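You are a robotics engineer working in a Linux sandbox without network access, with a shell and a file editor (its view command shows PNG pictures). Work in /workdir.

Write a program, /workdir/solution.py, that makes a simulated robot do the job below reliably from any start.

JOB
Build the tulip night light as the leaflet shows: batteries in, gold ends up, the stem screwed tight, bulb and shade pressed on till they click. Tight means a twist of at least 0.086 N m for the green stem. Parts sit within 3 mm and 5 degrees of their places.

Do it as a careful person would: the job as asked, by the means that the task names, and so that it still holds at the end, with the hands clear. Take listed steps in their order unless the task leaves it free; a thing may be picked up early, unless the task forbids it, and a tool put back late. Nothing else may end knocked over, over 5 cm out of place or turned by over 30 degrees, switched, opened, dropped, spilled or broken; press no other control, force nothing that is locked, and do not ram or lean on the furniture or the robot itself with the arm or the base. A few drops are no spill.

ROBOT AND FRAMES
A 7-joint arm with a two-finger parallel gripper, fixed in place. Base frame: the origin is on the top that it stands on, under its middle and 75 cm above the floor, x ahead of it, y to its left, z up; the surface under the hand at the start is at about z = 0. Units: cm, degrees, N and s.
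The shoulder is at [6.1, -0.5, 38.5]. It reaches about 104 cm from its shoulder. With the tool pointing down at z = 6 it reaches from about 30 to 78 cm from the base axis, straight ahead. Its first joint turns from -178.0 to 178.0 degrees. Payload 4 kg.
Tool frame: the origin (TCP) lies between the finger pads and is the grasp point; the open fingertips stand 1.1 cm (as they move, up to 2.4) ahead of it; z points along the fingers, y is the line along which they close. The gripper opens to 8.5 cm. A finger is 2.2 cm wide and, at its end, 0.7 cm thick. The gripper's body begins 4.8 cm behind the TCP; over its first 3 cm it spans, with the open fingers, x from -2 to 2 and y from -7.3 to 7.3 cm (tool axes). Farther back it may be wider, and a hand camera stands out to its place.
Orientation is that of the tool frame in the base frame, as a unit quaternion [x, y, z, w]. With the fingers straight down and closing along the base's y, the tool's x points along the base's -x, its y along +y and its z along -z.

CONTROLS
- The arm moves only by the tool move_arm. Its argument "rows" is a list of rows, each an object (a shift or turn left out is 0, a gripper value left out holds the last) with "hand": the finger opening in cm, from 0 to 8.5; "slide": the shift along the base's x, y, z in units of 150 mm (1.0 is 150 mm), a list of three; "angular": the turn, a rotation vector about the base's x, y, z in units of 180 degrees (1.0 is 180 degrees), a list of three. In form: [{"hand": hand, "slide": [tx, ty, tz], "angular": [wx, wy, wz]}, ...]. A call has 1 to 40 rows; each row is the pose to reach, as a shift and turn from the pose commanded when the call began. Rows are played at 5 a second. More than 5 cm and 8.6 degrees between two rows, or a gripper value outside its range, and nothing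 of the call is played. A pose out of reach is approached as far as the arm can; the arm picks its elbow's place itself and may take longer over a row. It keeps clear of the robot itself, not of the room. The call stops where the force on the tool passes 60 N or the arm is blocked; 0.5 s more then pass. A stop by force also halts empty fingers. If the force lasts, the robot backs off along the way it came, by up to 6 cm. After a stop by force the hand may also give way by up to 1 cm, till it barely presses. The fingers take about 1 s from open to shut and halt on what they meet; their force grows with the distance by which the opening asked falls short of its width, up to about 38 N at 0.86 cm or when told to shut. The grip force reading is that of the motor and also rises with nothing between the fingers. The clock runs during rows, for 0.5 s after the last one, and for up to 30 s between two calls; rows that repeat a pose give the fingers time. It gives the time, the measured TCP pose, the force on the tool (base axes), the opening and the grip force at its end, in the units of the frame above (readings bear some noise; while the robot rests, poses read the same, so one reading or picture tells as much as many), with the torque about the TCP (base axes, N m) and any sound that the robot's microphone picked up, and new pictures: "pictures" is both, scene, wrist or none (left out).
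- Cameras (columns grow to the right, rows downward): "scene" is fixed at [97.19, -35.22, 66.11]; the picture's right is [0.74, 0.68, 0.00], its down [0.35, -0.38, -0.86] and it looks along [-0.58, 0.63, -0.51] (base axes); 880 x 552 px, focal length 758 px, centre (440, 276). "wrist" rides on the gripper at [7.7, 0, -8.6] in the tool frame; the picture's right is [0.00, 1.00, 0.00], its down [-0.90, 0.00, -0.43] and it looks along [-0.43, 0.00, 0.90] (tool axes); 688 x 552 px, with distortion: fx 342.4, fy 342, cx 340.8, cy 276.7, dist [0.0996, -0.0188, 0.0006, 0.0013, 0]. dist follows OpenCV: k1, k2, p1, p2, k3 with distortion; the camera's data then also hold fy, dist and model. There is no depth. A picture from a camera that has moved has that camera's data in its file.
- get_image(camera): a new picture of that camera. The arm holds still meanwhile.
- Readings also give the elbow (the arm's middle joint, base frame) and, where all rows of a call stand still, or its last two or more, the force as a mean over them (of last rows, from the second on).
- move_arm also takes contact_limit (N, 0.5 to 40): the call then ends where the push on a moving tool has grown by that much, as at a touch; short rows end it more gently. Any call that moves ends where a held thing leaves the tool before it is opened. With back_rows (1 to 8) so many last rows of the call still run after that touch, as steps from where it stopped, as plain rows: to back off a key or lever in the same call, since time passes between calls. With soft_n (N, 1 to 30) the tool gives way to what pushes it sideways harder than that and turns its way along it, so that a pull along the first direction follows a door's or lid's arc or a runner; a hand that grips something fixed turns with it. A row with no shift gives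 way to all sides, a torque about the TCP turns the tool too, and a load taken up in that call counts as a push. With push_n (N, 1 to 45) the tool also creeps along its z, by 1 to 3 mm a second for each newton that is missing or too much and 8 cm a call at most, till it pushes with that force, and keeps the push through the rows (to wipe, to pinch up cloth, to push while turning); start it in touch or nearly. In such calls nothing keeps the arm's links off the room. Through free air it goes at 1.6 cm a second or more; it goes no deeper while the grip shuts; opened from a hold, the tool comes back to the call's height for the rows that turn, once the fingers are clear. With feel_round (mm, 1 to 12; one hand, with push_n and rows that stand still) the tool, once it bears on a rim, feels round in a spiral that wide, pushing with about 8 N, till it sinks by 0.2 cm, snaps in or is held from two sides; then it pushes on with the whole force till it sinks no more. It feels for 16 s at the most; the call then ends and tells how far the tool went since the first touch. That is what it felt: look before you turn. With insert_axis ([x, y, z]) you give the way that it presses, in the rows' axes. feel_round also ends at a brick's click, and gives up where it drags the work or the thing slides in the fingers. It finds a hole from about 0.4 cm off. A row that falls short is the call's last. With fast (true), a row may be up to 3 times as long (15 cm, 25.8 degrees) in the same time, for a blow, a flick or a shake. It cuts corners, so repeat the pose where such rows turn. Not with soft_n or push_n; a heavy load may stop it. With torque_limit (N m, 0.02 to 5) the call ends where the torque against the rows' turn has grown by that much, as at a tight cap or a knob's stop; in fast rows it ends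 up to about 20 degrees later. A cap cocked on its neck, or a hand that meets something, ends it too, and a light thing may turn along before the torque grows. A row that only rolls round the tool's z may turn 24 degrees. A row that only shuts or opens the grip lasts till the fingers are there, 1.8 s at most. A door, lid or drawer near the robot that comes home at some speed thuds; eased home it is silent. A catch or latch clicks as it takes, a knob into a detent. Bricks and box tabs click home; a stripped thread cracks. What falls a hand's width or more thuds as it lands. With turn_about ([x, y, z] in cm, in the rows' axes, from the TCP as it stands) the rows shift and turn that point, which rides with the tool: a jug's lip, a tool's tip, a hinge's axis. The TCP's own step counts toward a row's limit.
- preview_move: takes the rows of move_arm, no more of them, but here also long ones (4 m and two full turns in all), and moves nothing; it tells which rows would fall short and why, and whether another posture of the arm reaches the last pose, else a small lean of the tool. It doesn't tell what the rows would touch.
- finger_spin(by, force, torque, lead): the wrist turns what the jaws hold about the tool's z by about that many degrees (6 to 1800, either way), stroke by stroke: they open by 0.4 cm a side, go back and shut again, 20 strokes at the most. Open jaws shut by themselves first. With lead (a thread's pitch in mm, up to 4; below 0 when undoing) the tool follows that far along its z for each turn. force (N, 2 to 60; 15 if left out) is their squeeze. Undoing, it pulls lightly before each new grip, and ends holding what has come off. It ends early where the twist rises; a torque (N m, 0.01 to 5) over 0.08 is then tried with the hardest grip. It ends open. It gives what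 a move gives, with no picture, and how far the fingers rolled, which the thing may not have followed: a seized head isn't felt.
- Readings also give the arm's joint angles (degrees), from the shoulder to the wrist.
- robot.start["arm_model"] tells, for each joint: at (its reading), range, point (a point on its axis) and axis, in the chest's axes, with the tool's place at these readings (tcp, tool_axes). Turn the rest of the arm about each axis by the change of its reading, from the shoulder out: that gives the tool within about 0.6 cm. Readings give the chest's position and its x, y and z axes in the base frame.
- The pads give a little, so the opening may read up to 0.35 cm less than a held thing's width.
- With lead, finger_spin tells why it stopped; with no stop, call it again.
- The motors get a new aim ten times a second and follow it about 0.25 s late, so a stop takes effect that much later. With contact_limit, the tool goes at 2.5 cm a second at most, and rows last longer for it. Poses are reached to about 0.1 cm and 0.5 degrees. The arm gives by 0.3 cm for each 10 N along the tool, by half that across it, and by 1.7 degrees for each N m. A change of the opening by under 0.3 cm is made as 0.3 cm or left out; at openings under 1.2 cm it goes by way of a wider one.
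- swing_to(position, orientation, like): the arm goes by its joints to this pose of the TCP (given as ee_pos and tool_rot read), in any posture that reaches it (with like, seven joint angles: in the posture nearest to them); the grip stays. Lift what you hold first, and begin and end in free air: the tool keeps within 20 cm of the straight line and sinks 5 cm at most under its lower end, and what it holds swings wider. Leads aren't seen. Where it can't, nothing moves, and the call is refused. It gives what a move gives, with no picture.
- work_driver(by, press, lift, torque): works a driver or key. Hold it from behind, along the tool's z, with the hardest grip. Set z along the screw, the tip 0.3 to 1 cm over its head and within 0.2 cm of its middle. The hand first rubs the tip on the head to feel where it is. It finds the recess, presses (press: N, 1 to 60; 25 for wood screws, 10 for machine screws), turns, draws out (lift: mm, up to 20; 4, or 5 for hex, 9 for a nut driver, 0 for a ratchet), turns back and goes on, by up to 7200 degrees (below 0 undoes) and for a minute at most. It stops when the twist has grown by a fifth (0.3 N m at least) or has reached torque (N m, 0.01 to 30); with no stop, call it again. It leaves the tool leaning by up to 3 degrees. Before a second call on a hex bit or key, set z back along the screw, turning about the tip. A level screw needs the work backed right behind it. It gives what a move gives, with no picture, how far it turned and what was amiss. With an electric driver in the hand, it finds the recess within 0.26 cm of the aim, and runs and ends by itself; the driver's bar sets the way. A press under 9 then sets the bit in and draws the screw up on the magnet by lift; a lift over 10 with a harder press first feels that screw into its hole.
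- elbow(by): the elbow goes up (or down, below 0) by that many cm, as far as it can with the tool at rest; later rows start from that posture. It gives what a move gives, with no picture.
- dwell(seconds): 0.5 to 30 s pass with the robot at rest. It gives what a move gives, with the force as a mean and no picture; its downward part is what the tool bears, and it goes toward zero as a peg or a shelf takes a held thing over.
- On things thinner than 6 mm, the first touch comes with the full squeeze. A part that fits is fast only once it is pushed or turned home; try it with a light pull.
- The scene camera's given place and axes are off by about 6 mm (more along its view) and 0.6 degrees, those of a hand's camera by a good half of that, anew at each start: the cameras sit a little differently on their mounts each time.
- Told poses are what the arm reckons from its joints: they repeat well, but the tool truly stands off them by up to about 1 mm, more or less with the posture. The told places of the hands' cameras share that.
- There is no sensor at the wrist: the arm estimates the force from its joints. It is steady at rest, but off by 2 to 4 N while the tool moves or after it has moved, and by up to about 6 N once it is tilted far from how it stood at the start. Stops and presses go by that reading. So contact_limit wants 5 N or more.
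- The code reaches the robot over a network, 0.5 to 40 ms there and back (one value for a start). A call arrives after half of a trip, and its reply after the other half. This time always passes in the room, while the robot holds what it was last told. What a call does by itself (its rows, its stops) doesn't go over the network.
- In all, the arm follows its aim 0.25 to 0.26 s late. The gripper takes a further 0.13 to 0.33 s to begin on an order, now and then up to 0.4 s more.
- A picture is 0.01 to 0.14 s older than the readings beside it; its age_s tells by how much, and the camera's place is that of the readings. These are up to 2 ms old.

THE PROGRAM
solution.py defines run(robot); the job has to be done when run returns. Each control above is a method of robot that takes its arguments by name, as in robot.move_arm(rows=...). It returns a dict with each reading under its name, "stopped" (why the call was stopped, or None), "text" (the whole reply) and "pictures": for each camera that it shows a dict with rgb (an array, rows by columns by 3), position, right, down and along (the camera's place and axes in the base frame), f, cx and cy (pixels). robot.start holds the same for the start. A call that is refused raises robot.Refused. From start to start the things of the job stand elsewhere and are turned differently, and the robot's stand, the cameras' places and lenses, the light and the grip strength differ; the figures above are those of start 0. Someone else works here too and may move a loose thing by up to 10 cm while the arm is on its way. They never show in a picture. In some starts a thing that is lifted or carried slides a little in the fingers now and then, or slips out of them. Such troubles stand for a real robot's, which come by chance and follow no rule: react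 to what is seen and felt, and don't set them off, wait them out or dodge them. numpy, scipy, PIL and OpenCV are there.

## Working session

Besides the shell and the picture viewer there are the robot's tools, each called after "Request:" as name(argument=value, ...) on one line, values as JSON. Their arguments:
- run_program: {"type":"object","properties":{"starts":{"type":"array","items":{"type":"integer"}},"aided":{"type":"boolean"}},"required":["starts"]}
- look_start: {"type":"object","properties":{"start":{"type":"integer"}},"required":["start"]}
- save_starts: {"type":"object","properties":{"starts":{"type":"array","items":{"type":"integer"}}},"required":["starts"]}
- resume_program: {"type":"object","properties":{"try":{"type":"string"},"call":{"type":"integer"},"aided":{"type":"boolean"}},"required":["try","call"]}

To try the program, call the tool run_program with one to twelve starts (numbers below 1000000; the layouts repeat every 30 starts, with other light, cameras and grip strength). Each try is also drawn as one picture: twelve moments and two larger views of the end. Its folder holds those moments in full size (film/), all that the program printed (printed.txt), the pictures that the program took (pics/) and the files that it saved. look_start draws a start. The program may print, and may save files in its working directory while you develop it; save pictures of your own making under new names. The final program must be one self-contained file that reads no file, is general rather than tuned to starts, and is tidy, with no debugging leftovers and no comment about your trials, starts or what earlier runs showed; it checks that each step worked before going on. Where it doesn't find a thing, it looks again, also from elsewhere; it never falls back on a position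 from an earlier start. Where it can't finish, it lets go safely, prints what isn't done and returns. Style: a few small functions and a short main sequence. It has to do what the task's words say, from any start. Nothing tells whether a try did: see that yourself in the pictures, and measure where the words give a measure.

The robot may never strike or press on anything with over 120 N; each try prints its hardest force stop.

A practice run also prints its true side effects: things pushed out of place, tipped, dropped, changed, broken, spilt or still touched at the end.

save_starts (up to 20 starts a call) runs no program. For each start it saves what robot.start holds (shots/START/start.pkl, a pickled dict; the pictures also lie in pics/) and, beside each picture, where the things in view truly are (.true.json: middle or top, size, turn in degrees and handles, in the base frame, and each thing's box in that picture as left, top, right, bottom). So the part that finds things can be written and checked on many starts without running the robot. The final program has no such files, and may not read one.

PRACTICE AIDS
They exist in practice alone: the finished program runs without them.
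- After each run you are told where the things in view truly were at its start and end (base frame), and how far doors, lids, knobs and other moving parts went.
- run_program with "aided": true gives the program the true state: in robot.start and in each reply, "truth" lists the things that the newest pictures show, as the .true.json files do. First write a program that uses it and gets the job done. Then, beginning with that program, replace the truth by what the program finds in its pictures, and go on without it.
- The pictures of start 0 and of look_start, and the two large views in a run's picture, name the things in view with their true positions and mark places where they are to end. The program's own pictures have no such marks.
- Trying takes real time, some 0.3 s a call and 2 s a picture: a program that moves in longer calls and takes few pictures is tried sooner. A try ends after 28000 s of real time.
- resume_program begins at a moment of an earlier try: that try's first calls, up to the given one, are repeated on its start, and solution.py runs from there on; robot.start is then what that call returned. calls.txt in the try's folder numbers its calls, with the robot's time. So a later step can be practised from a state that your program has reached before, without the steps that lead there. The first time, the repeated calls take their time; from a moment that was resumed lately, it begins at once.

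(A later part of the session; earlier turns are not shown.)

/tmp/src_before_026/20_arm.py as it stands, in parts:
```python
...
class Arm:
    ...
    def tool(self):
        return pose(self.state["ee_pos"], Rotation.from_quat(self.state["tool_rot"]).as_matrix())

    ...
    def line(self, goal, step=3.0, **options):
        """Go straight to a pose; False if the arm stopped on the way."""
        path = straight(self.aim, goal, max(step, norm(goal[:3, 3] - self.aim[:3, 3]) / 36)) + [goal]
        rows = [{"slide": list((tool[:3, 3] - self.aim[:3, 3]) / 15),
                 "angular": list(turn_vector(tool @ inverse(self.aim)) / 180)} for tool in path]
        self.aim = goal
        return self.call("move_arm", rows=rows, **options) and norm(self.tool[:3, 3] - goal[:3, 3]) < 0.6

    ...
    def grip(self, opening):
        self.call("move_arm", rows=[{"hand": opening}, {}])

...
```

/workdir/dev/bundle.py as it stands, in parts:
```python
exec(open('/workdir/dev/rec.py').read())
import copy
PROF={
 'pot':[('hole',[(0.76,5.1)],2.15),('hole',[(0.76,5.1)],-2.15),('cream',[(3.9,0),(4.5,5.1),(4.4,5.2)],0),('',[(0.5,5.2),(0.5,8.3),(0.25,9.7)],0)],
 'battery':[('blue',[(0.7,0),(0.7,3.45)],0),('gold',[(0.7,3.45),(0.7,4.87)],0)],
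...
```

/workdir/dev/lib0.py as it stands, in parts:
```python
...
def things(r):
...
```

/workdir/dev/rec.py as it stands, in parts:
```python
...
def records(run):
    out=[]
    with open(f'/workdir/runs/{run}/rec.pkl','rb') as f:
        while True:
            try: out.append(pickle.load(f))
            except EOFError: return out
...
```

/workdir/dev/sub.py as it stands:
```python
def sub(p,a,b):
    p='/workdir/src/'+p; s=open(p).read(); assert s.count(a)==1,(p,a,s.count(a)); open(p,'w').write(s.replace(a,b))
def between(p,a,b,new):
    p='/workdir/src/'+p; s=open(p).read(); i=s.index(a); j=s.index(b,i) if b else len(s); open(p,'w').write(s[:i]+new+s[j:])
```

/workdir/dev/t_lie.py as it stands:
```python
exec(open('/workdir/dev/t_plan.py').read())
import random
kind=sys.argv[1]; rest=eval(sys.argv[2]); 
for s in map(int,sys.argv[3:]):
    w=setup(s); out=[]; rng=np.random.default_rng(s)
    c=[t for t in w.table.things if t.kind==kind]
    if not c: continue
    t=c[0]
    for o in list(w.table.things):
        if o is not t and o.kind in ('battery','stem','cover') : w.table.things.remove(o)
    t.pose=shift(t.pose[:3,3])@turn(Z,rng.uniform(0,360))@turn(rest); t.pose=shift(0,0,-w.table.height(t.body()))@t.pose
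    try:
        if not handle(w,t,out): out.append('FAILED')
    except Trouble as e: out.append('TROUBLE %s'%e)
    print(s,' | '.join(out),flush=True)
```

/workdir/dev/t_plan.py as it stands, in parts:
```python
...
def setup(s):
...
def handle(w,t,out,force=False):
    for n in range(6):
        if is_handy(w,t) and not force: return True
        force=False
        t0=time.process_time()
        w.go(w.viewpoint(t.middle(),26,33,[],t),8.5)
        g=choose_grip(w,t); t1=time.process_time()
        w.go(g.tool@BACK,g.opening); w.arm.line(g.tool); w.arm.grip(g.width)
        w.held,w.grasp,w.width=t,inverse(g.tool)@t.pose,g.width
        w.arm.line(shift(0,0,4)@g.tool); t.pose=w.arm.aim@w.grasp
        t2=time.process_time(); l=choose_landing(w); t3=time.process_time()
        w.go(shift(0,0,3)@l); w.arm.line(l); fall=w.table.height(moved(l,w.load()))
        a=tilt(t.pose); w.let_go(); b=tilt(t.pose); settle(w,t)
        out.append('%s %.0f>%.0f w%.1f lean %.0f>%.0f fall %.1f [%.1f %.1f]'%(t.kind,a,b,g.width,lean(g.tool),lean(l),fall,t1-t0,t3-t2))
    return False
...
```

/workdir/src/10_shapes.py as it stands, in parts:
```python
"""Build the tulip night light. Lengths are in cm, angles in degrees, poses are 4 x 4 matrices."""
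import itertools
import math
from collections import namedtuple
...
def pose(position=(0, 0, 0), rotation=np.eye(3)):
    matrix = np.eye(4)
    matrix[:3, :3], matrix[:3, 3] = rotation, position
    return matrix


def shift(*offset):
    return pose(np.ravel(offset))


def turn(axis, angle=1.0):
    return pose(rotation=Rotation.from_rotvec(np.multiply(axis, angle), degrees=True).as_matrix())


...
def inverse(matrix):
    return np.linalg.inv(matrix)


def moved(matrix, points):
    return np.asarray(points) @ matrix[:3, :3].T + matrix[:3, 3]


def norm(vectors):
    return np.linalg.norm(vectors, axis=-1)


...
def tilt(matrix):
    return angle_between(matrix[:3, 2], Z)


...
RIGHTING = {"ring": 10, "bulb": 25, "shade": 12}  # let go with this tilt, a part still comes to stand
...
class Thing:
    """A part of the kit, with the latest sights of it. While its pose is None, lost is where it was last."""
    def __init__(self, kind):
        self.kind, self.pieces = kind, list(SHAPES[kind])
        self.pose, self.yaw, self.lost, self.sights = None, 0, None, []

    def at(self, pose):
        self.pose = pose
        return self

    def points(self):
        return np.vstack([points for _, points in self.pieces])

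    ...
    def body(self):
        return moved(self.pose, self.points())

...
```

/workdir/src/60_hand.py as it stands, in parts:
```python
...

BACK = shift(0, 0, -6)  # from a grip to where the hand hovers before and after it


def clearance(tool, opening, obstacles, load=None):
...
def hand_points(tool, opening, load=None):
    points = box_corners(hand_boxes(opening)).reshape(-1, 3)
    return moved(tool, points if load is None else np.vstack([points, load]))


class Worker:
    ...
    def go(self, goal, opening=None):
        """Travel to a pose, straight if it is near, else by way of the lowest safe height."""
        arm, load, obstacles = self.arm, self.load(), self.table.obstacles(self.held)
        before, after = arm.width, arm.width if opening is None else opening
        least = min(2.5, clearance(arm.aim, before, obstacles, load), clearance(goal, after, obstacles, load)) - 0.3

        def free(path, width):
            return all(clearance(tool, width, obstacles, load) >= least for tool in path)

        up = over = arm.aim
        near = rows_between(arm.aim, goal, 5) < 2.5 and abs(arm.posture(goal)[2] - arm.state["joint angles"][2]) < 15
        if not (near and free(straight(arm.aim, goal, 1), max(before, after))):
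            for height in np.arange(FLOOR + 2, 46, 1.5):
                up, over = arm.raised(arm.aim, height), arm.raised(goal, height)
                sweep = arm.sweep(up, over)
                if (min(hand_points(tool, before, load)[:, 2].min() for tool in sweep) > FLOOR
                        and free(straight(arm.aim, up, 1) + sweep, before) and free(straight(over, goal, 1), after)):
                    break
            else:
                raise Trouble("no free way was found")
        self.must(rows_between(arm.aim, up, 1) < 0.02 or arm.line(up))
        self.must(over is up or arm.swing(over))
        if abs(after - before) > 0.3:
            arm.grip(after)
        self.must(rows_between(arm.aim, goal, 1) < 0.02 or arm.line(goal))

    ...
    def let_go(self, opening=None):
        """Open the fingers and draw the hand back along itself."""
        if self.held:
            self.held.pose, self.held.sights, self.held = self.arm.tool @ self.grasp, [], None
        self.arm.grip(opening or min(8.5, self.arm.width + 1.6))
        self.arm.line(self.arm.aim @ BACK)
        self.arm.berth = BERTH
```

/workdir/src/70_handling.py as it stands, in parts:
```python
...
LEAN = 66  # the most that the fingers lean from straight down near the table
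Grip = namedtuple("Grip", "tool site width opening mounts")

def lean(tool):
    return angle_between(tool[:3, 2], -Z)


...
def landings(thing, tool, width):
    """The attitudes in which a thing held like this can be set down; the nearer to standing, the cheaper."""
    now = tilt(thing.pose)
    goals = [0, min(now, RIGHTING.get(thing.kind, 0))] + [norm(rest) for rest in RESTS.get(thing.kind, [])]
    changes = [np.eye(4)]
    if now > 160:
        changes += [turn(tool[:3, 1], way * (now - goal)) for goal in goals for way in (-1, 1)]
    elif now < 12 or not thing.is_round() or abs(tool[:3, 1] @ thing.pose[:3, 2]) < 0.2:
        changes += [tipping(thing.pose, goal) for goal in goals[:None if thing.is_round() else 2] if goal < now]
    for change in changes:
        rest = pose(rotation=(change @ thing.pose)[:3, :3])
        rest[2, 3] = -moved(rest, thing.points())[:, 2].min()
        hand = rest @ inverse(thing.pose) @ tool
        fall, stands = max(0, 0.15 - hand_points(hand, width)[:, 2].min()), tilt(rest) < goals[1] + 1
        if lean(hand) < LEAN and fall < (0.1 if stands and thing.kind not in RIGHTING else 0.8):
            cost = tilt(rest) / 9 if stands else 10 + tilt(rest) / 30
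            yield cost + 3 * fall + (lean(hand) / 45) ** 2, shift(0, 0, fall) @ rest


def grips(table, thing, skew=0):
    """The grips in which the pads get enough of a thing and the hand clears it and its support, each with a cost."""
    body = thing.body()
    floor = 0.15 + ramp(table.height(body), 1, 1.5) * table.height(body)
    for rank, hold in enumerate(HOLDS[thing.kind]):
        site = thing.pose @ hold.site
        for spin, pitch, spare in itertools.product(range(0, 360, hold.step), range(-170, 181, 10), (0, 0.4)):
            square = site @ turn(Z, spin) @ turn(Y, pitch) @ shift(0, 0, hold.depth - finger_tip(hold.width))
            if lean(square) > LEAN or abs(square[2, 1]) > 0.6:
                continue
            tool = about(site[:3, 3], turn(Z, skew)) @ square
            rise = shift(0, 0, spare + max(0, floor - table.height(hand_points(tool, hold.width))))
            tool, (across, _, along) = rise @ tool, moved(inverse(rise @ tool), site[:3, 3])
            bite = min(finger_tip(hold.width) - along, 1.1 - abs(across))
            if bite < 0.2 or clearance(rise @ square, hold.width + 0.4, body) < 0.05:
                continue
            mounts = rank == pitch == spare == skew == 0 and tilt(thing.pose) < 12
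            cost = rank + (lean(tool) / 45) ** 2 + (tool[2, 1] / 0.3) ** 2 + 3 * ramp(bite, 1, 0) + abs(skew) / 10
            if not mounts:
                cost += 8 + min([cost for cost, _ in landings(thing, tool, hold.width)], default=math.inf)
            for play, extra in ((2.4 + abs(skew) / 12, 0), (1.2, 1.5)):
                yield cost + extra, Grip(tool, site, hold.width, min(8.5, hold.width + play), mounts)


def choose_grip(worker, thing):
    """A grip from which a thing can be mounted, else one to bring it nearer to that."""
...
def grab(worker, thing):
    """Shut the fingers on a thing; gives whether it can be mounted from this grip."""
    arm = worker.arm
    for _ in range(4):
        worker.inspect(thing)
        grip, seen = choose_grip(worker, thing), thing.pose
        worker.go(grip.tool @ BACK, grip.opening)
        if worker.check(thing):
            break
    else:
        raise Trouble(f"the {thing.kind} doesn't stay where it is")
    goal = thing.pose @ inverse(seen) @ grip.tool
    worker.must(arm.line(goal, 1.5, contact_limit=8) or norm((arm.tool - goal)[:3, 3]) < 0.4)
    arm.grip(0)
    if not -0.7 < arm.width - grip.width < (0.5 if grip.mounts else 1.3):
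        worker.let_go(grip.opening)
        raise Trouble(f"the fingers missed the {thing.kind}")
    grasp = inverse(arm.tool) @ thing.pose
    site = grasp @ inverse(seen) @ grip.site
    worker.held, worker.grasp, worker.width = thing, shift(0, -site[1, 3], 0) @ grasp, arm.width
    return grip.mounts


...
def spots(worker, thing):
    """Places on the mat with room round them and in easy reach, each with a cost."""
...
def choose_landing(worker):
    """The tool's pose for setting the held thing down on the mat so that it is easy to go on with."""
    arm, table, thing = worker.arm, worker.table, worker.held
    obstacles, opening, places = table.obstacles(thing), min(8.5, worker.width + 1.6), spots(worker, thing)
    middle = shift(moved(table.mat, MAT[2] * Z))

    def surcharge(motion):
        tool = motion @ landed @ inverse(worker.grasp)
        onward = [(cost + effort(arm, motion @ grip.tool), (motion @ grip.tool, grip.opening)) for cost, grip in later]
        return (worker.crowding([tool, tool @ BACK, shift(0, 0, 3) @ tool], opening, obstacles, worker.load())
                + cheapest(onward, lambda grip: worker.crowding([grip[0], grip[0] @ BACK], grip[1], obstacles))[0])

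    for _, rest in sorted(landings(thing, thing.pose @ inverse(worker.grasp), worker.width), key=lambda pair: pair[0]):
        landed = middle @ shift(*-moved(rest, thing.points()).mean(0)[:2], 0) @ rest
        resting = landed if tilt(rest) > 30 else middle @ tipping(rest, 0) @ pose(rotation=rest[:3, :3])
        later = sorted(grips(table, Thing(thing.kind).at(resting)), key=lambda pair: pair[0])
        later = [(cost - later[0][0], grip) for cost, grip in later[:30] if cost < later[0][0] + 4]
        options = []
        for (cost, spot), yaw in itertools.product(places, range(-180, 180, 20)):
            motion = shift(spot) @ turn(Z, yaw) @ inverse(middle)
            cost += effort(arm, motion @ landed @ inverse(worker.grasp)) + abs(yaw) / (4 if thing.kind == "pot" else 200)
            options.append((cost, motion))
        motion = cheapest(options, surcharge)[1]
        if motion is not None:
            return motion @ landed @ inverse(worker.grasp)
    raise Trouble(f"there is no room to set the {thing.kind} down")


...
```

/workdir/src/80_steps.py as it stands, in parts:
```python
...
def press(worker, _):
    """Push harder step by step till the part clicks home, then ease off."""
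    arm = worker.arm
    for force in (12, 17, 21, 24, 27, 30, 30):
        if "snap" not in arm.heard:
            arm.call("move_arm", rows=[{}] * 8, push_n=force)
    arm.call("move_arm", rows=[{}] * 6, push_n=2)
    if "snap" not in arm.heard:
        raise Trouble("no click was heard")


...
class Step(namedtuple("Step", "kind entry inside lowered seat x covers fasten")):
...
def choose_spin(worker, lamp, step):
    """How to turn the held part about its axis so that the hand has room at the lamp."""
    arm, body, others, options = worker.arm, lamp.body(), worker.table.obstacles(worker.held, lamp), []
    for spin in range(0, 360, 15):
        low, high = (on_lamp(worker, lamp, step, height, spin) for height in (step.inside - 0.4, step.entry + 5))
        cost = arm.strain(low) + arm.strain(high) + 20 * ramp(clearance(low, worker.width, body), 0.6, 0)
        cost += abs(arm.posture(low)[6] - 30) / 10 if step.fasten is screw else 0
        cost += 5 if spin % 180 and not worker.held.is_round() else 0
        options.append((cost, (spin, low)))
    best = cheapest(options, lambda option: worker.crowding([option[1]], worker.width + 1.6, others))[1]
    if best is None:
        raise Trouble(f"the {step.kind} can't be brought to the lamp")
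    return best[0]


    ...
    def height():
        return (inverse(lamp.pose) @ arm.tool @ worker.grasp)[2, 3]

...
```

```bash
cd /workdir && awk '/FAULT s/{f=1} f' runs/026_start28/log.txt | grep -E '>>|!!|FAULT' | grep -v 'search\|update\|choose_landing' | sed "s/'//g; s/  */ /g" | cut -c1-150 | head -36
```

```text
 FAULT slip
 !! check_grasp TROUBLE the bulb slipped out of the fingers
 !! insert TROUBLE the bulb slipped out of the fingers
 >> recover [0.0s]
 >> seat_gap (inf, bulb NONE [[49.6, 39.2, 1.6]], pot [55.46 30.82 5.45] tilt 0.0 ERR [ 0.06 0.02 -0.05] true tilt 0 dyaw 38, , False) [1.2s]
 >> inspect (bulb [49.62 39.28 1.72] tilt 104.0 ERR [0.02 0.08 0.12] true tilt 103, ov 0.86) [1.4s]
 >> choose_grip (bulb, RESTAGE, lean 6, w, 1.8, 4.2, [49.52 38.88 3.32]) [1.0s]
 >> check_grasp (bulb [49.6 39.38 5.82] tilt 104.0 ERR [0. 0.18 0.22] true tilt 103, ov 0.73, grasp [1.97 0. 0.92] axis [-0.94 -0. 0.34]) [0.3s]
 !! set_down TROUBLE no free way was found
 >> check_grasp (bulb [49.61 39.33 8.82] tilt 103.7 ERR [0.01 0.13 0.22] true tilt 103, ov 0.67, grasp [1.95 0. 0.94] axis [-0.94 -0. 0.34]) [0.4s]
 >> check_grasp (bulb [41.61 35.68 4.77] tilt 103.8 ERR [-0.09 0.08 0.17] true tilt 103, ov 0.66, grasp [1.95 0. 0.96] axis [-0.94 -0. 0.34]) [0.4s]
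 >> set_down [6.4s]
 >> recover [6.8s]
 >> inspect (bulb [41.79 35.72 1.72] tilt 104.0 ERR [0.09 0.12 0.12] true tilt 103, ov 0.79) [0.4s]
 >> choose_grip (bulb, RESTAGE, lean 14, w, 1.8, 4.2, [42.01 35.17 3.46]) [0.4s]
 >> check_grasp (bulb [41.97 35.65 5.86] tilt 103.9 ERR [ 0.17 -0.05 0.16] true tilt 103, ov 0.63, grasp [-1.66 -0. 1.71] axis [ 1. -0. -0.]) [0.4s]
 >> check_grasp (bulb [38.94 35.8 4.82] tilt 103.8 ERR [ 0.24 -0. 0.12] true tilt 103, ov 0.53, grasp [-1.66 -0. 1.74] axis [ 1. -0. -0.]) [0.4s]
 >> set_down [10.1s]
 >> inspect (bulb [38.9 35.91 1.72] tilt 104.0 ERR [0.1 0.01 0.12] true tilt 103, ov 0.95) [0.4s]
 >> choose_grip (bulb, RESTAGE, lean 15, w, 1.8, 4.2, [39.28 35.44 3.5 ]) [0.5s]
 >> check_grasp (bulb [39.02 35.96 5.8 ] tilt 103.9 ERR [ 0.12 -0.04 0.1 ] true tilt 103, ov 0.48, grasp [-1.69 -0.01 1.79] axis [ 1. 0. -0.]) [0.3s]
 >> check_grasp (bulb [38.88 35.79 4.79] tilt 103.9 ERR [ 0.18 -0.01 0.09] true tilt 103, ov 0.55, grasp [-1.7 -0.01 1.81] axis [ 1. 0. -0.]) [0.4s]
 >> set_down [5.8s]
 >> inspect (bulb [38.87 35.92 1.72] tilt 104.0 ERR [0.17 0.02 0.12] true tilt 103, ov 0.94) [0.5s]
 >> choose_grip (bulb, RESTAGE, lean 14, w, 1.8, 4.2, [39.36 35.6 3.42]) [0.5s]
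 >> check_grasp (bulb [38.96 35.97 5.74] tilt 104.0 ERR [0.16 0.07 0.04] true tilt 104, ov 0.55, grasp [-1.67 0.01 1.76] axis [ 1. -0. 0.]) [0.3s]
 >> check_grasp (bulb [38.96 35.81 4.78] tilt 104.0 ERR [0.16 0.01 0.08] true tilt 104, ov 0.49, grasp [-1.67 0.01 1.73] axis [ 1. -0. 0.]) [0.4s]
 >> set_down [8.8s]
 >> inspect (bulb [38.86 35.82 1.72] tilt 104.0 ERR [0.06 0.02 0.12] true tilt 103, ov 0.95) [0.4s]
 >> choose_grip (bulb, RESTAGE, lean 14, w, 1.8, 4.2, [39.3 35.42 3.41]) [0.5s]
 >> check_grasp (bulb [39. 35.79 5.76] tilt 103.9 ERR [ 0.2 -0.01 0.06] true tilt 104, ov 0.53, grasp [-1.67 -0. 1.76] axis [ 1. 0. -0.]) [0.4s]
 >> check_grasp (bulb [38.96 35.83 4.75] tilt 103.9 ERR [0.16 0.03 0.15] true tilt 104, ov 0.52, grasp [-1.67 -0. 1.76] axis [ 1. 0. -0.]) [0.2s]
 >> set_down [8.5s]
 >> inspect (bulb [38.87 35.87 1.72] tilt 104.0 ERR [0.07 0.07 0.12] true tilt 103, ov 0.93) [0.2s]
 >> choose_grip (bulb, RESTAGE, lean 14, w, 1.8, 4.2, [39.31 35.48 3.41]) [0.3s]
 >> check_grasp (bulb [38.96 35.86 5.74] tilt 103.9 ERR [0.16 0.06 0.04] true tilt 103, ov 0.49, grasp [-1.65 0. 1.74] axis [ 1. -0. 0.]) [0.2s]
```

```bash
cd /workdir && (python3 dev/t_lie.py bulb '104*Y' 28 1 2 5 6 > /tmp/o1 2>&1 &  python3 dev/t_lie.py bulb '104*Y' 7 9 10 12 20 > /tmp/o2 2>&1; wait); sed -E 's/ \[[0-9. ]*\]//g' /tmp/o1 /tmp/o2 | cut -c1-200; python3 - <<'E'
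exec(open('/workdir/dev/t_plan.py').read())
w=setup(28); t=[t for t in w.table.things if t.kind=='bulb'][0]
t.pose=shift(38.9,35.9,0)@turn(Z,40)@turn(104*Y); t.pose=shift(0,0,-w.table.height(t.body()))@t.pose
seen=set()
for c,g in sorted(grips(w.table,t),key=lambda p:p[0]):
    k=(round(lean(g.tool)),round(g.tool[2,3],1),round(g.tool[:3,2]@t.pose[:3,2],1))
    if k in seen or abs(g.tool[2,1])>.01: continue
    seen.add(k); L=sorted(landings(t,g.tool,g.width),key=lambda p:p[0])
    print('%.1f'%c,k,[(round(a,1),round(tilt(r))) for a,r in L])
E
```

```text
28 bulb 104>25 w1.8 lean 14>65 fall 0.0
1 bulb 104>25 w1.8 lean 14>65 fall -0.0
2 TROUBLE there is no room to set the bulb down
5 bulb 104>25 w1.8 lean 14>65 fall 0.0
6 bulb 104>104 w1.8 lean 6>6 fall 0.0 | bulb 104>25 w1.8 lean 44>35 fall 0.0
7 bulb 104>104 w1.8 lean 6>6 fall -0.0 | bulb 104>25 w1.8 lean 44>35 fall 0.0
9 bulb 104>25 w1.8 lean 14>65 fall 0.0
10 bulb 104>104 w1.8 lean 14>14 fall 0.0 | bulb 104>104 w1.8 lean 14>14 fall 0.0 | bulb 104>104 w1.8 lean 14>14 fall 0.0 | bulb 104>104 w1.8 lean 14>14 fall 0.0 | bulb 104>104 w1.8 lean 14>14 fall 0.0
12 bulb 104>25 w1.8 lean 14>65 fall 0.0
20 bulb 104>104 w1.8 lean 6>6 fall -0.0 | bulb 104>104 w1.8 lean 14>14 fall -0.0 | bulb 104>104 w1.8 lean 14>14 fall -0.0 | bulb 104>104 w1.8 lean 14>14 fall 0.0 | bulb 104>104 w1.8 lean 14>14 fall 0.
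13.1 (64, np.float64(2.8), np.float64(-0.8)) [(0.8, 0), (2.9, 25), (15.5, 104)]
13.2 (54, np.float64(3.1), np.float64(-0.6)) [(1.2, 0), (3.1, 25), (14.9, 104)]
13.4 (44, np.float64(3.3), np.float64(-0.5)) [(1.8, 0), (3.4, 25), (14.4, 104)]
13.9 (14, np.float64(3.4), np.float64(-0.0)) [(4.9, 25), (13.6, 104)]
13.9 (54, np.float64(3.5), np.float64(-0.6)) [(1.2, 0), (3.1, 25), (14.9, 104)]
14.0 (64, np.float64(3.2), np.float64(-0.8)) [(0.8, 0), (2.9, 25), (15.5, 104)]
15.1 (34, np.float64(3.4), np.float64(-0.3)) [(3.8, 25), (14.0, 104)]
15.1 (24, np.float64(3.4), np.float64(-0.2)) [(4.3, 25), (13.8, 104)]
16.4 (14, np.float64(3.8), np.float64(-0.0)) [(4.9, 25), (13.6, 104)]
23.2 (4, np.float64(3.2), np.float64(0.2)) [(13.5, 104)]
23.4 (6, np.float64(3.3), np.float64(0.3)) [(13.5, 104)]
24.4 (4, np.float64(3.6), np.float64(0.2)) [(13.5, 104)]
24.5 (6, np.float64(3.7), np.float64(0.3)) [(13.5, 104)]
```

```bash
cd /workdir && python3 - <<'E'
exec(open('/workdir/dev/sub.py').read())
sub('10_shapes.py','''import itertools
''','''import copy
import itertools
''')
sub('10_shapes.py','''        self.pose, self.yaw, self.lost, self.sights = None, 0, None, []
''','''        self.pose, self.yaw, self.lost, self.sights = None, 0, None, []
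        self.tried = []  # the styles of grip used on it so far: another one is preferred next
''')
sub('70_handling.py','''"tool site width opening mounts")''','''"tool site width opening mounts style")''')
sub('70_handling.py','''                cost += 8 + min([cost for cost, _ in landings(thing, tool, hold.width)], default=math.inf)
''','''                cost += 8 + min([cost for cost, _ in landings(thing, tool, hold.width)], default=math.inf)
                cost += 4 * thing.tried.count((rank, pitch))
''')
sub('70_handling.py','''min(8.5, hold.width + play), mounts)''','''min(8.5, hold.width + play), mounts, (rank, pitch))''')
sub('70_handling.py','''        grip, seen = choose_grip(worker, thing), thing.pose
''','''        grip, seen = choose_grip(worker, thing), thing.pose
        thing.tried.append(grip.style)
''')
sub('70_handling.py','''Thing(thing.kind).at(resting)''','''copy.copy(thing).at(resting)''')
sub('60_hand.py','''or arm.line(goal))''','''or arm.line(goal, contact_limit=15))''')
E
sed -i 's/g=choose_grip(w,t); t1=time.process_time()/g=choose_grip(w,t); t.tried.append(g.style); t1=time.process_time()/' dev/t_plan.py
(python3 dev/t_lie.py bulb '104*Y' 28 2 10 20 11 15 21 22 > /tmp/o1 2>&1 &  python3 dev/t_lie.py bulb '104*Y' 0 3 4 13 18 23 24 27 > /tmp/o2 2>&1; wait); sed -E 's/ \[[0-9. ]*\]//g; s/ fall -?0.0//g; s/bulb //g; s/ w1.8//g' /tmp/o1 /tmp/o2 | cut -c1-200
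```

```text
28 104>25 lean 14>65
2 TROUBLE there is no room to set the down
10 104>104 lean 14>14 | 104>104 lean 14>14 | 104>25 lean 24>55
20 104>104 lean 6>6 | 104>104 lean 14>14 | 104>25 lean 44>35
11 104>25 lean 14>65
15 104>25 lean 24>55
21 104>25 lean 34>45
22 104>104 lean 6>6 | 104>0 lean 44>60
0 104>104 lean 14>14 | 104>25 lean 14>65
3 104>25 lean 14>65
4 104>104 lean 14>14 | 104>25 lean 44>35
13 104>104 lean 14>14 | 104>25 lean 44>35
18 104>104 lean 24>24 | 104>104 lean 14>14 | 104>0 lean 44>60
23 104>0 lean 44>60
24 104>25 lean 14>65
27 104>104 lean 14>14 | 104>0 lean 44>60
```

```bash
cd /workdir && python3 - <<'E'
exec(open('/workdir/dev/t_plan.py').read())
w=setup(2); t=[t for t in w.table.things if t.kind=='bulb'][0]; rng=np.random.default_rng(2)
for o in list(w.table.things):
    if o is not t and o.kind in ('battery','stem','cover') : w.table.things.remove(o)
t.pose=shift(t.pose[:3,3])@turn(Z,rng.uniform(0,360))@turn(104*Y); t.pose=shift(0,0,-w.table.height(t.body()))@t.pose
g=choose_grip(w,t); print(t.pose[:3,3],lean(g.tool),g.tool[:3,:3].round(2),g.style)
print([(round(a,1),round(tilt(r))) for a,r in landings(t,g.tool,g.width)])
w.held,w.grasp,w.width=t,inverse(g.tool)@t.pose,g.width
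for _,rest in landings(t,g.tool,g.width):
    hand=rest@inverse(w.grasp); print(round(tilt(rest)),hand[:3,:3].round(2).tolist(),hand_points(hand,g.width)[:,2].min(),hand_points(hand,g.width+1.6)[:,2].min())
print(len(spots(w,t)))
E
```

```text
[74.   40.5   2.08] 15.537839103328396 [[-0.49  0.86  0.18]
 [ 0.87  0.45  0.2 ]
 [ 0.09  0.25 -0.96]] (1, 110)
[(np.float64(13.6), 104)]
104 [[-0.49, 0.86, 0.18], [0.87, 0.45, 0.2], [0.09, 0.25, -0.96]] 0.14999999999999813 0.051387384198881225
16
```

```bash
cd /workdir && python3 - <<'E'
exec(open('/workdir/dev/sub.py').read())
sub('70_handling.py','''        fall, stands = max(0, 0.15 - hand_points(hand, width)[:, 2].min()), tilt(rest) < goals[1] + 1
''','''        lowest = min(hand_points(hand, opening)[:, 2].min() for opening in (width, width + RELEASE))
        fall, stands = max(0, 0.15 - lowest), tilt(rest) < goals[1] + 1
''')
sub('70_handling.py','''min(8.5, worker.width + 1.6), spots''','''worker.width + RELEASE, spots''')
sub('60_hand.py','''min(8.5, self.arm.width + 1.6)''','''min(8.5, self.arm.width + RELEASE)''')
sub('80_steps.py','''worker.width + 1.6, others''','''worker.width + RELEASE, others''')
sub('60_hand.py','''before and after it
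''','''before and after it
RELEASE = 1.6  # how far the fingers open to let go
''')
E
cat > /tmp/lie.sh <<'E'
cd /workdir; k=$1; r=$2; shift 2
python3 dev/t_lie.py $k "$r" "$@" 2>&1 | sed -E 's/ \[[0-9. ]*\]//g; s/ fall -?0.0//g; s/(bulb|shade|stem|ring|battery) //g; s/ w[0-9.]* lean /@/g' | tr '\n' ';' | sed "s/^/$k $r: /"; echo
E
L="2 4 10 13 18 20 22 27 28"
( (bash /tmp/lie.sh bulb '104*Y' $L; bash /tmp/lie.sh ring '90*X' $L; bash /tmp/lie.sh ring '58*Y' $L; bash /tmp/lie.sh shade '109*Y' $L; bash /tmp/lie.sh battery '180*Y' $L) > /tmp/o1 &  (bash /tmp/lie.sh battery '90*Y' $L; bash /tmp/lie.sh stem '96*Y' $L; bash /tmp/lie.sh shade '90*Y' $L; bash /tmp/lie.sh shade '180*Y' $L) > /tmp/o2; wait); cat /tmp/o1 /tmp/o2
```

```text
bulb 104*Y: 2 104>104@16>16 fall 0.1 | 104>25@14>65;4 104>104@14>14 | 104>25@44>35;10 104>104@14>14 | 104>104@14>14 | 104>25@24>55;13 104>104@14>14 | 104>25@44>35;18 104>104@24>24 | 104>104@14>14 | 104>0@44>60;20 104>104@6>6 | 104>104@14>14 | 104>25@44>35;22 104>104@6>6 | 104>0@44>60;27 104>104@14>14 | 104>0@44>60;28 104>25@14>65;
ring 90*X: 2 90>10@20>66;4 90>10@20>66;10 90>10@20>66;13 90>10@20>66;18 90>90@20>20 | 90>10@20>66;20 90>90@0>0 | 90>10@20>66;22 90>10@20>66;27 90>10@20>66;28 90>0@40>61;
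ring 58*Y: 2 58>0@38>20;4 58>0@8>50;10 58>0@8>50;13 58>0@8>50;18 58>0@38>20;20 58>0@8>50;22 58>0@18>40;27 58>0@38>20;28 58>0@34>50;
shade 109*Y: 2 109>0@49>60;4 109>90@11>30 | 90>0@30>60;10 109>90@21>40 | 90>12@30>48;13 109>90@21>40 | 90>90@20>20 | 90>12@30>48;18 109>12@39>58;20 109>12@49>48;22 109>90@1>20 | 90>0@40>50;27 109>12@42>58;28 109>0@49>60;
battery 180*Y: 2 180>180@0>0 | 180>180@10>10 | 180>180@0>0 | 180>180@10>10 | 180>180@10>10 | 180>180@10>10 | FAILED;4 180>180@0>0 | 180>180@10>10 | 180>180@10>10 | 180>180@0>0 | 180>180@10>10 | 180>180@10>10 | FAILED;10 180>180@0>0 | 180>180@10>10 | 180>180@0>0 | 180>180@10>10 | 180>180@20>20 | 180>180@20>20 | FAILED;13 180>180@20>20 | 180>180@0>0 | 180>180@0>0 | 180>180@10>10 | 180>180@10>10 | 180>180@20>20 | FAILED;18 180>180@0>0 | 180>180@10>10 | 180>180@0>0 | 180>180@10>10 | 180>180@10>10 | 180>180@10>10 | FAILED;20 180>180@10>10 | 180>180@0>0 | 180>180@10>10 | 180>180@0>0 | 180>180@20>20 | 180>180@20>20 | FAILED;22 180>180@10>10 | 180>180@0>0 | 180>180@0>0 | 180>180@10>10 | 180>180@10>10 | 180>180@20>20 | FAILED;27 180>180@20>20 | 180>180@0>0 | 180>180@10>10 | 180>180@0>0 | 180>180@10>10 | 180>180@10>10 | FAILED;28 180>180@0>0 | 180>180@10>10 | 180>180@0>0 | 180>180@10>10 | 180>180@20>20 | 180>180@10>10 | FAILED;
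battery 90*Y: 2 90>0@30>60;4 90>90@0>0 | 90>90@30>30 | 90>90@40>40 | 90>0@50>40;10 90>90@0>0 | 90>90@30>30 | 90>0@40>50;13 90>0@30>60;18 90>90@0>0 | 90>0@30>60;20 90>90@30>30 | 90>0@40>50;22 90>90@0>0 | 90>90@30>30 | 90>0@40>50;27 90>0@40>50;28 90>0@40>50;
stem 96*Y: 2 96>0@36>60;4 96>96@34>34 | 96>0@36>60;10 96>96@14>14 | 96>0@36>60;13 96>96@4>4 | 96>0@36>60;18 96>0@36>60;20 96>96@4>4 | 96>96@36>36 | 96>0@36>60;22 96>96@14>14 | 96>0@46>50;27 96>96@6>6 | 96>0@36>60;28 96>0@36>60;
shade 90*Y: 2 90>0@40>50;4 90>90@20>20 | 90>0@30>60;10 90>90@20>20 | 90>12@33>48;13 90>90@25>25 | 90>12@30>48;18 90>12@20>58;20 90>12@20>58;22 90>90@0>0 | 90>0@40>50;27 90>0@33>60;28 90>0@30>60;
shade 180*Y: 2 180>109@30>41 | 109>0@49>60;4 180>109@20>51 | 109>90@49>30 | 90>12@40>38;10 180>109@20>51 | 109>0@49>60;13 180>109@20>51 | 109>90@39>20 | 90>12@30>48;18 180>109@20>51 | 109>12@49>48;20 180>109@30>41 | 109>0@49>60;22 180>109@30>41 | 109>0@49>60;27 180>109@20>51 | 109>12@39>58;28 180>109@30>41 | 109>0@49>60;
```

```bash
cd /workdir && python3 - <<'E'
exec(open('/workdir/dev/sub.py').read())
sub('70_handling.py','''else 10 + tilt(rest) / 30''','''else 10 + tilt(rest) / 30 + 5 * (tilt(rest) > 160)''')
E
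L="2 4 10 13 18 20 22 27 28"
( (bash /tmp/lie.sh battery '180*Y' $L; python3 dev/t_plan.py 3 8 13 14) > /tmp/o1 & python3 dev/t_plan.py 16 17 25 26 29 19 24 > /tmp/o2; wait); cat /tmp/o1 /tmp/o2 | sed -E 's/ \[[0-9. ]*\]//2g; s/ fall -?0.0//g'
```

```text
Still running in the background as job /tmp/bash_jobs.1000/cc5110b838e7 (pid 9697).
```

```bash
cat /tmp/bash_jobs.1000/cc5110b838e7/stdout
```

```text
battery 180*Y: 2 180>180@0>0 | 180>180@10>10 | 180>180@0>0 | 180>180@10>10 | 180>180@10>10 | 180>180@10>10 | FAILED;4 180>180@0>0 | 180>180@10>10 | 180>180@10>10 | 180>180@0>0 | 180>180@10>10 | 180>180@10>10 | FAILED;10 180>180@0>0 | 180>180@10>10 | 180>180@0>0 | 180>180@10>10 | 180>180@20>20 | 180>180@20>20 | FAILED;13 180>180@20>20 | 180>180@0>0 | 180>180@0>0 | 180>180@10>10 | 180>180@10>10 | 180>180@20>20 | FAILED;18 180>180@0>0 | 180>180@10>10 | 180>180@0>0 | 180>180@10>10 | 180>180@10>10 | 180>180@10>10 | FAILED;20 180>180@10>10 | 180>180@0>0 | 180>180@10>10 | 180>180@0>0 | 180>180@20>20 | 180>180@20>20 | FAILED;22 180>180@10>10 | 180>180@0>0 | 180>180@0>0 | 180>180@10>10 | 180>180@10>10 | 180>180@20>20 | FAILED;27 180>180@20>20 | 180>180@0>0 | 180>180@10>10 | 180>180@0>0 | 180>180@10>10 | 180>180@10>10 | FAILED;28 180>180@0>0 | 180>180@10>10 | 180>180@0>0 | 180>180@10>10 | 180>180@20>20 | 180>180@10>10 | FAILED;
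3 [ 3.3 14.7] shade 109>12 w4.9 lean 42>58
8 [ 4.3 13. ] stem 0>0 w1.2 lean 10>10 | shade 109>12 w4.9 lean 51>48
13 [ 2.9 13.1] battery 0>0 w1.4 lean 20>20 | battery 90>90 w1.4 lean 10>10 | battery 90>0 w1.4 lean 40>50 | shade 0>0 w4.9 lean 20>20
14 [ 0.2 14.2] battery 0>0 w1.4 lean 20>20 | shade 90>90 w4.9 lean 42>42 | shade 90>0 w4.9 lean 30>60
16 [ 0.5 13.2] battery 0>0 w1.4 lean 20>20 | ring 0>0 w2.4 lean 30>30 | shade 90>0 w4.9 lean 30>60
17 [ 5.1 10.5] bulb 0>0 w1.8 lean 10>10 | shade 180>109 w4.9 lean 20>51 | shade 109>0 w4.9 lean 51>60
25 [ 1.8 13.5] shade 109>12 w4.9 lean 42>58
26 [ 2.5 10.2] stem 86>86 w1.2 lean 56>56 | stem 86>0 w1.2 lean 26>60 | bulb 0>0 w1.8 lean 10>10 | shade 0>0 w4.9 lean 20>20
29 [ 0.9 13.2] battery 0>0 w1.4 lean 20>20 | cover 5>0 w3.0 lean 16>20 | stem 96>96 w1.2 lean 26>26 | stem 96>0 w1.2 lean 36>60
19 [ 7.  14.7] pot 6>0 w1.0 lean 6>0
24 [ 0.7 13.8] pot 7>0 w1.0 lean 7>0 | shade 0>0 w4.9 lean 30>30
```

```bash
cd /workdir && python3 - <<'E'
exec(open('/workdir/dev/t_plan.py').read())
w=setup(2); t=[t for t in w.table.things if t.kind=='battery'][0]
t.pose=shift(t.pose[:3,3])@turn(180*Y); t.pose=shift(0,0,-w.table.height(t.body()))@t.pose
seen=set()
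for c,g in sorted(grips(w.table,t),key=lambda p:p[0]):
    k=(round(lean(g.tool)),round(float(g.tool[2,3]),1),g.style)
    if k in seen: continue
    seen.add(k); out=[]
    for way in (-1,1):
        rest=pose(rotation=(turn(g.tool[:3,1],way*90)@t.pose)[:3,:3]); rest[2,3]=-moved(rest,t.points())[:,2].min(); hand=rest@inverse(t.pose)@g.tool
        if lean(hand)<70: out.append((round(lean(hand)),round(float(0.15-hand_points(hand,g.width)[:,2].min()),2)))
    if out: print('%.1f'%c,k,out)
E
```

```text
30.4 (20, 3.4, (0, -160)) [(70, 5.3)]
30.4 (20, 3.4, (0, 160)) [(70, 1.64)]
30.4 (20, 4.2, (1, -160)) [(70, 5.3)]
30.4 (20, 4.2, (1, 160)) [(70, 1.64)]
30.9 (30, 4.1, (1, -150)) [(60, 3.08)]
30.9 (30, 4.1, (1, 150)) [(60, 0.95)]
31.0 (30, 3.4, (0, 150)) [(60, 0.95)]
31.0 (30, 3.4, (0, -150)) [(60, 3.08)]
31.2 (20, 4.6, (1, -160)) [(70, 5.3)]
31.2 (20, 4.6, (1, 160)) [(70, 1.64)]
31.5 (20, 3.8, (0, -160)) [(70, 5.3)]
31.5 (20, 3.8, (0, 160)) [(70, 1.64)]
31.6 (40, 3.9, (1, -140)) [(50, 1.0)]
31.6 (40, 3.9, (1, 140)) [(50, 1.0)]
31.6 (30, 4.5, (1, -150)) [(60, 3.08)]
31.6 (30, 4.5, (1, 150)) [(60, 0.95)]
31.7 (40, 3.3, (0, -140)) [(50, 1.0)]
31.7 (40, 3.3, (0, 140)) [(50, 1.0)]
32.1 (30, 3.8, (0, 150)) [(60, 0.95)]
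32.1 (30, 3.8, (0, -150)) [(60, 3.08)]
32.2 (40, 4.3, (1, 140)) [(50, 1.0)]
32.2 (40, 4.3, (1, -140)) [(50, 1.0)]
32.5 (50, 3.8, (1, 130)) [(40, 1.0)]
32.5 (50, 3.8, (1, -130)) [(40, 1.0)]
32.5 (50, 3.2, (0, -130)) [(40, 1.0)]
32.5 (50, 3.2, (0, 130)) [(40, 1.0)]
32.6 (40, 3.7, (0, -140)) [(50, 1.0)]
32.6 (40, 3.7, (0, 140)) [(50, 1.0)]
33.1 (50, 4.2, (1, -130)) [(40, 1.0)]
33.1 (50, 4.2, (1, 130)) [(40, 1.0)]
33.5 (50, 3.6, (0, -130)) [(40, 1.0)]
33.5 (50, 3.6, (0, 130)) [(40, 1.0)]
33.6 (60, 3.6, (1, -120)) [(30, 0.95)]
33.7 (60, 2.9, (0, -120)) [(30, 0.95)]
34.3 (60, 4.0, (1, -120)) [(30, 0.95)]
34.7 (60, 3.3, (0, -120)) [(30, 0.95)]
```

```bash
cd /workdir && python3 - <<'E'
exec(open('/workdir/dev/sub.py').read())
sub('70_handling.py','''else 10 + tilt(rest) / 30 + 5 * (tilt(rest) > 160)''','''else 10.7 + (tilt(rest) / 60) ** 2''')
sub('70_handling.py','''fall < (0.1 if stands and thing.kind not in RIGHTING else 0.8):''','''fall < (1.1 if not stands else 0.8 if thing.kind in RIGHTING else 0.1):''')
E
( (bash /tmp/lie.sh battery '180*Y' 2 10 22; python3 dev/t_plan.py 3 8 13 14) > /tmp/o1 & python3 dev/t_plan.py 16 17 25 26 29 > /tmp/o2; wait); cat /tmp/o1 /tmp/o2 | sed -E 's/ \[[0-9. ]*\]//2g; s/ fall -?0.0//g'
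```

```text
battery 180*Y: 2 180>90@30>60 fall 1.0 | 90>0@30>60;10 180>180@0>0 | 180>180@30>30 | 180>180@30>30 | 180>180@40>40 | 180>90@40>50 fall 1.0 | 90>90@30>30 | FAILED;22 180>180@10>10 | 180>180@30>30 | 180>180@40>40 | 180>180@40>40 | 180>180@30>30 | 180>90@50>40 fall 1.0 | FAILED;
3 [ 3.3 14.7] shade 109>12 w4.9 lean 42>58
8 [ 4.3 13. ] stem 0>0 w1.2 lean 10>10 | shade 109>12 w4.9 lean 51>48
13 [ 2.9 13.1] battery 0>0 w1.4 lean 20>20 | battery 90>90 w1.4 lean 10>10 | battery 90>0 w1.4 lean 40>50 | shade 0>0 w4.9 lean 20>20
14 [ 0.2 14.2] battery 0>0 w1.4 lean 20>20 | shade 90>90 w4.9 lean 42>42 | shade 90>0 w4.9 lean 30>60
16 [ 0.5 13.2] battery 0>0 w1.4 lean 20>20 | ring 0>0 w2.4 lean 30>30 | shade 90>0 w4.9 lean 30>60
17 [ 5.1 10.5] bulb 0>0 w1.8 lean 10>10 | shade 180>109 w4.9 lean 20>51 | shade 109>0 w4.9 lean 51>60
25 [ 1.8 13.5] shade 109>12 w4.9 lean 42>58
26 [ 2.5 10.2] stem 86>86 w1.2 lean 56>56 | stem 86>0 w1.2 lean 26>60 | bulb 0>0 w1.8 lean 10>10 | shade 0>0 w4.9 lean 20>20
29 [ 0.9 13.2] battery 0>0 w1.4 lean 20>20 | cover 5>0 w3.0 lean 16>20 | stem 96>96 w1.2 lean 26>26 | stem 96>0 w1.2 lean 36>60
```

```bash
cd /workdir && for r in 026_start28 026_start11; do echo == $r; grep -B4 -A1 'fell short' runs/$r/log.txt | sed "s/'//g; s/mean force: \[[^]]*\]//; s/  */ /g; s/move_arm/mv/" | cut -c1-250 | head -8;  python3 - <<E
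exec(open('/workdir/dev/rec.py').read())
R=records('$r')
for (n0,_,_,d0),(n,name,k,d) in zip([x for x in R if 'ee_pos' in x[3]],[x for x in R if 'ee_pos' in x[3]][1:]):
    if name=='move_arm' and 'slide' in k['rows'][-1] and not d['stopped']:
        e=np.array(d['ee_pos'])-d0['ee_pos']-np.multiply(k['rows'][-1]['slide'],15)
        if norm(e)>0.5: print(n,np.round(e,2),d['ee_pos'],d['contact_force'],[ (x[0],x[1],{a:b for a,b in x[2].items() if a!='rows'},x[3].get('stopped')) for x in R if n-3<=x[0]<n])
E
done
```

```text
== 026_start28
134 [-0.39  0.1  -0.54] [54.8, 31.07, 16.6] [-1.1, 2.2, -0.5] [(131, 'move_arm', {'contact_limit': 6}, "stopped in row 5: the force on the tool changed by as much as was asked; the commanded pose now lies on the row's line, as far along as the tool got"), (132, 'move_arm', {'push_n': 9, 'feel_round': 4}, None), (133, 'move_arm', {}, None)]
== 026_start11
364 picture
 >> search (shade [41.73 21.55 3.04] tilt 108.6 ERR [ -6.37 -6.25 -18.46] true tilt 0, lead 0.04, ov 0.70, 2, ) [0.7s]
365 swing_to {} t767 [43.69 18.36 22.4 ] F [-0.8, -5.1, 23.8] w7.75 q [27, 27, 2, 109, -2, 42, -83] 
366 mv {rows: 3} t768 [42.79 18.34 16.69] F [-2.1, 0.6, -0.2] w8.53 q [27, 34, 1, 110, -1, 38, -84] 
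 !! inspect TROUBLE the arm stopped on its way: it fell short
367 mv {rows: 3} t770 [42.76 18.38 19.66] F [-1.0, -0.2, -1.2] w8.53 q [28, 31, 2, 108, -1, 43, -84] 
366 [-0.44 -0.01 -1.38] [42.79, 18.34, 16.69] [-2.1, 0.6, -0.2] [(363, 'move_arm', {}, None), (364, 'get_image', {'camera': 'wrist'}, None), (365, 'swing_to', {'position': [np.float64(43.23085763938611), np.float64(18.34888230739851), np.float64(21.000000000000004)], 'like': [np.float64(26.01164865076028), np.float64(29.008610424647163), np.float64(0.0), np.float64(108.92428154857863), np.float64(-0.057469239232863595), np.float64(42.02183902961195), np.float64(-84.80421367137083)], 'orientation': [np.float64(0.8711513999022955), np.float64(-0.4910144992240767), np.float64(2.943868538866512e-16), np.float64(2.762300391770697e-16)]}, None)]
```

```bash
cd /workdir && awk '/FAULT s/{f=1} f' runs/026_start11/log.txt | grep -v 'picture' | sed "s/'//g; s/mean force: \[[^]]*\]//; s/  */ /g; s/move_arm/mv/; s/q \[[^]]*\]//" | cut -c1-190 | head -70 | grep -v '^3[45][0-9] \(swing\|mv\)'
```

```text
 FAULT slip
356 dwell {seconds: 0.5} t753 [48.45 27.89 25.74] F [0.3, 1.0, -2.5] w5.58  
 !! check_grasp TROUBLE the shade slipped out of the fingers
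 !! insert TROUBLE the shade slipped out of the fingers
 >> recover [0.0s]
360 mv {rows: 2} t759 [48.41 27.86 28.48] F [-1.4, 0.6, -3.0] w8.53  
361 mv {rows: 5} t760 [52.13 30.14 37.74] F [-1.4, -0.2, -2.1] w8.53  
 >> seat_gap (0.26, shade [48.31 27.76 21.61] tilt 0.4 ERR [ 0.21 -0.04 0.11] true tilt 0, pot [48.32 27.79 5.45] tilt 0.0 ERR [ 0.22 -0.01 -0.05] true tilt 0 dyaw 1, ov 0.97, off [-0.01 -0.
363 mv {rows: 2} t761 [51.38 29.61 36.17] F [-1.6, -0.3, -0.9] w8.47  
 >> search (shade [41.73 21.55 3.04] tilt 108.6 ERR [ -6.37 -6.25 -18.46] true tilt 0, lead 0.04, ov 0.70, 2, ) [0.7s]
365 swing_to {} t767 [43.69 18.36 22.4 ] F [-0.8, -5.1, 23.8] w7.75  
366 mv {rows: 3} t768 [42.79 18.34 16.69] F [-2.1, 0.6, -0.2] w8.53  
 !! inspect TROUBLE the arm stopped on its way: it fell short
367 mv {rows: 3} t770 [42.76 18.38 19.66] F [-1.0, -0.2, -1.2] w8.53  
 >> recover [0.0s]
368 mv {rows: 2} t771 [43.22 18.32 17.98] F [0.1, 0.1, -1.6] w8.47  
 >> search (shade NONE [[48.6, 27.5, 21.5]], lead 0.00, , 3, ) [0.4s]
 >> search (shade [48.26 27.73 21.49] tilt 1.2 ERR [-0.34 0.23 -0.01] true tilt 0, lead 0.16, ov 0.98, 3, ALOFT) [2.1s]
 >> search (shade NONE [[48.6, 27.5, 21.5]], lead 0.00, , 1, ) [0.0s]
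370 swing_to {} t776 [56.83 23.28 29.5 ] F [0.3, 1.4, -0.6] w8.53  
 >> search (shade NONE [[48.6, 27.5, 21.5]], lead 0.00, , 1, ) [0.1s]
372 swing_to {} t781 [52.75 36.24 29.52] F [-0.1, -0.3, -1.3] w8.53  
 >> search (shade NONE [[48.6, 27.5, 21.5]], lead 0.00, , 1, ) [0.1s]
 >> search (shade [48.71 27.44 21.51] tilt 0.3 ERR [ 0.11 -0.06 0.01] true tilt 0, lead 0.24, ov 0.94, 2, ALOFT) [1.1s]
374 mv {rows: 5} t784 [50.43 30.58 36.19] F [-1.7, 1.5, -2.3] w8.53  
 >> search (shade NONE [[48.6, 27.5, 21.5]], lead 0.00, , 3, ) [0.3s]
 >> search (shade [48.71 27.45 21.51] tilt 0.6 ERR [ 0.11 -0.05 0.01] true tilt 0, lead 0.21, ov 0.95, 3, ALOFT) [2.3s]
 >> inspect (shade [48.71 27.45 21.5 ] tilt 0.7 ERR [ 0.11 -0.05 0. ] true tilt 0, ov 0.98) [7.0s]
 >> choose_grip (shade, mounts, lean 1, w, 4.9, 7.300000000000001, [48.71 27.44 21.96]) [0.8s]
376 mv {rows: 2} t788 [50.44 30.61 36.16] F [-1.0, 1.5, -2.9] w7.28  
377 mv {rows: 4} t790 [48.7 27.36 27.97] F [-0.5, -0.7, -1.8] w7.31  
 >> update (True, shade [48.72 27.47 21.54] tilt 0.7 ERR [ 0.12 -0.03 0.04] true tilt 0, ov 0.98) [0.1s]
379 mv {rows: 5, contact_limit: 8} t793 [48.72 27.44 21.98] F [-0.5, 1.5, -3.8] w7.28  
380 mv {rows: 2} t795 [48.66 27.5 22. ] F [-0.8, 0.0, -2.1] w4.59  
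381 mv {rows: 4} t796 [48.68 27.44 26.05] F [-0.1, 1.0, -3.3] w4.59  
 >> check_grasp (shade [48.83 27.36 25.62] tilt 0.9 ERR [ 0.23 -0.04 0.12] true tilt 0, ov 0.95, grasp [-0.02 -0. 3.07] axis [ 0. 0. -1.]) [0.3s]
383 mv {rows: 3} t798 [45.07 25.57 29.77] F [-0.4, 1.9, -1.4] w4.59  
 >> check_grasp (shade [45.15 25.45 29.25] tilt 0.2 ERR [ 0.15 -0.05 -0.05] true tilt 1, ov 0.94, grasp [-0.07 -0. 3.16] axis [ 0. 0. -1.]) [0.3s]
 >> search (pot NONE [[48.6, 27.5, 5.5]], lead 0.00, , 1, ) [1.1s]
 >> update (False, pot NONE [[48.6, 27.5, 5.5]], ) [1.3s]
385 swing_to {} t802 [56.47 32.95 29.52] F [-3.1, 0.7, -1.3] w4.59  
 >> search (pot NONE [[48.6, 27.5, 5.5]], lead 0.00, , 1, ) [0.6s]
387 swing_to {} t808 [43.15 35.88 29.55] F [0.1, 0.8, -0.6] w4.52  
 >> search (pot NONE [[48.6, 27.5, 5.5]], lead 0.00, , 1, ) [0.4s]
 >> search (pot NONE [[48.6, 27.5, 5.5]], lead 0.00, , 2, ALOFT) [0.0s]
389 swing_to {} t814 [41.62 34.65 27.52] F [-2.9, 1.6, -2.7] w4.52  
 >> search (pot [48.75 27.47 5.45] tilt 0.4 ERR [ 0.15 -0.03 -0.05] true tilt 0 dyaw -15, lead 0.63, ov 0.82, 1, ) [1.2s]
391 swing_to {} t817 [55.24 23.98 26.99] F [-1.4, 1.8, -2.3] w4.52  
392 mv {rows: 3} t818 [55.21 24.04 22.65] F [-0.2, 0.4, -1.2] w4.52  
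 >> search (pot [48.75 27.44 5.37] tilt 0.4 ERR [ 0.15 -0.06 -0.13] true tilt 0 dyaw -15, lead 0.69, ov 0.88, 2, ) [2.3s]
 >> inspect (pot [48.72 27.44 5.45] tilt 0.0 ERR [ 0.12 -0.06 -0.05] true tilt 0 dyaw -15, ov 0.95) [5.4s]
394 swing_to {} t824 [45.8 24.9 29.88] F [0.6, -0.1, -3.6] w4.52  
 >> check_grasp (shade [45.86 24.75 29.35] tilt 0.2 ERR [ 0.06 -0.15 0.05] true tilt 0, ov 0.95, grasp [-0.08 -0.01 3.16] axis [ 0. 0. -1.]) [0.2s]
 >> update (True, pot [48.72 27.45 5.45] tilt 0.0 ERR [ 0.12 -0.05 -0.05] true tilt 0 dyaw -15, ov 0.84) [0.2s]
396 mv {rows: 3} t826 [48.83 27.53 25.83] F [-0.2, -1.3, -0.5] w4.52  
 >> check_grasp (shade [48.9 27.41 25.27] tilt 0.3 ERR [ 0.1 -0.09 -0.03] true tilt 0, ov 0.95, grasp [-0.09 -0.01 3.17] axis [ 0. 0. -1.]) [0.2s]
 >> update (True, pot [48.74 27.46 5.45] tilt 0.0 ERR [ 0.14 -0.04 -0.05] true tilt 0 dyaw -14, ov 0.82) [0.2s]
398 mv {rows: 3} t828 [48.79 27.49 25.15] F [0.1, -0.4, -2.3] w4.52  
399 mv {rows: 3, contact_limit: 6} t829 [48.81 27.51 24.71] F [-0.5, 0.0, -1.9] w4.52  
400 mv {rows: 13, contact_limit: 6} t832 [48.76 27.55 22.02] F [-3.4, -0.5, 0.8] w4.52  
 >> insert [8.0s]
401 mv {rows: 8, push_n: 12} t834 [48.83 27.59 22. ] F [-4.4, -1.0, 11.2] w4.52  
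402 mv {rows: 8, push_n: 17} t836 [48.85 27.62 21.91] F [-7.2, -1.9, 16.1] w4.52  | heard: snap
403 mv {rows: 6, push_n: 2} t838 [48.8 27.6 21.9] F [-2.8, -0.6, 2.0] w4.52  
404 mv {rows: 2} t840 [48.78 27.58 21.89] F [0.3, 0.9, -2.9] w6.12  
405 mv {rows: 4} t841 [48.8 27.59 27.76] F [-2.1, -1.0, -2.1] w6.12  
406 swing_to {} t843 [50.82 31.39 37.67] F [-1.6, -1.9, 0.6] w6.12  
```

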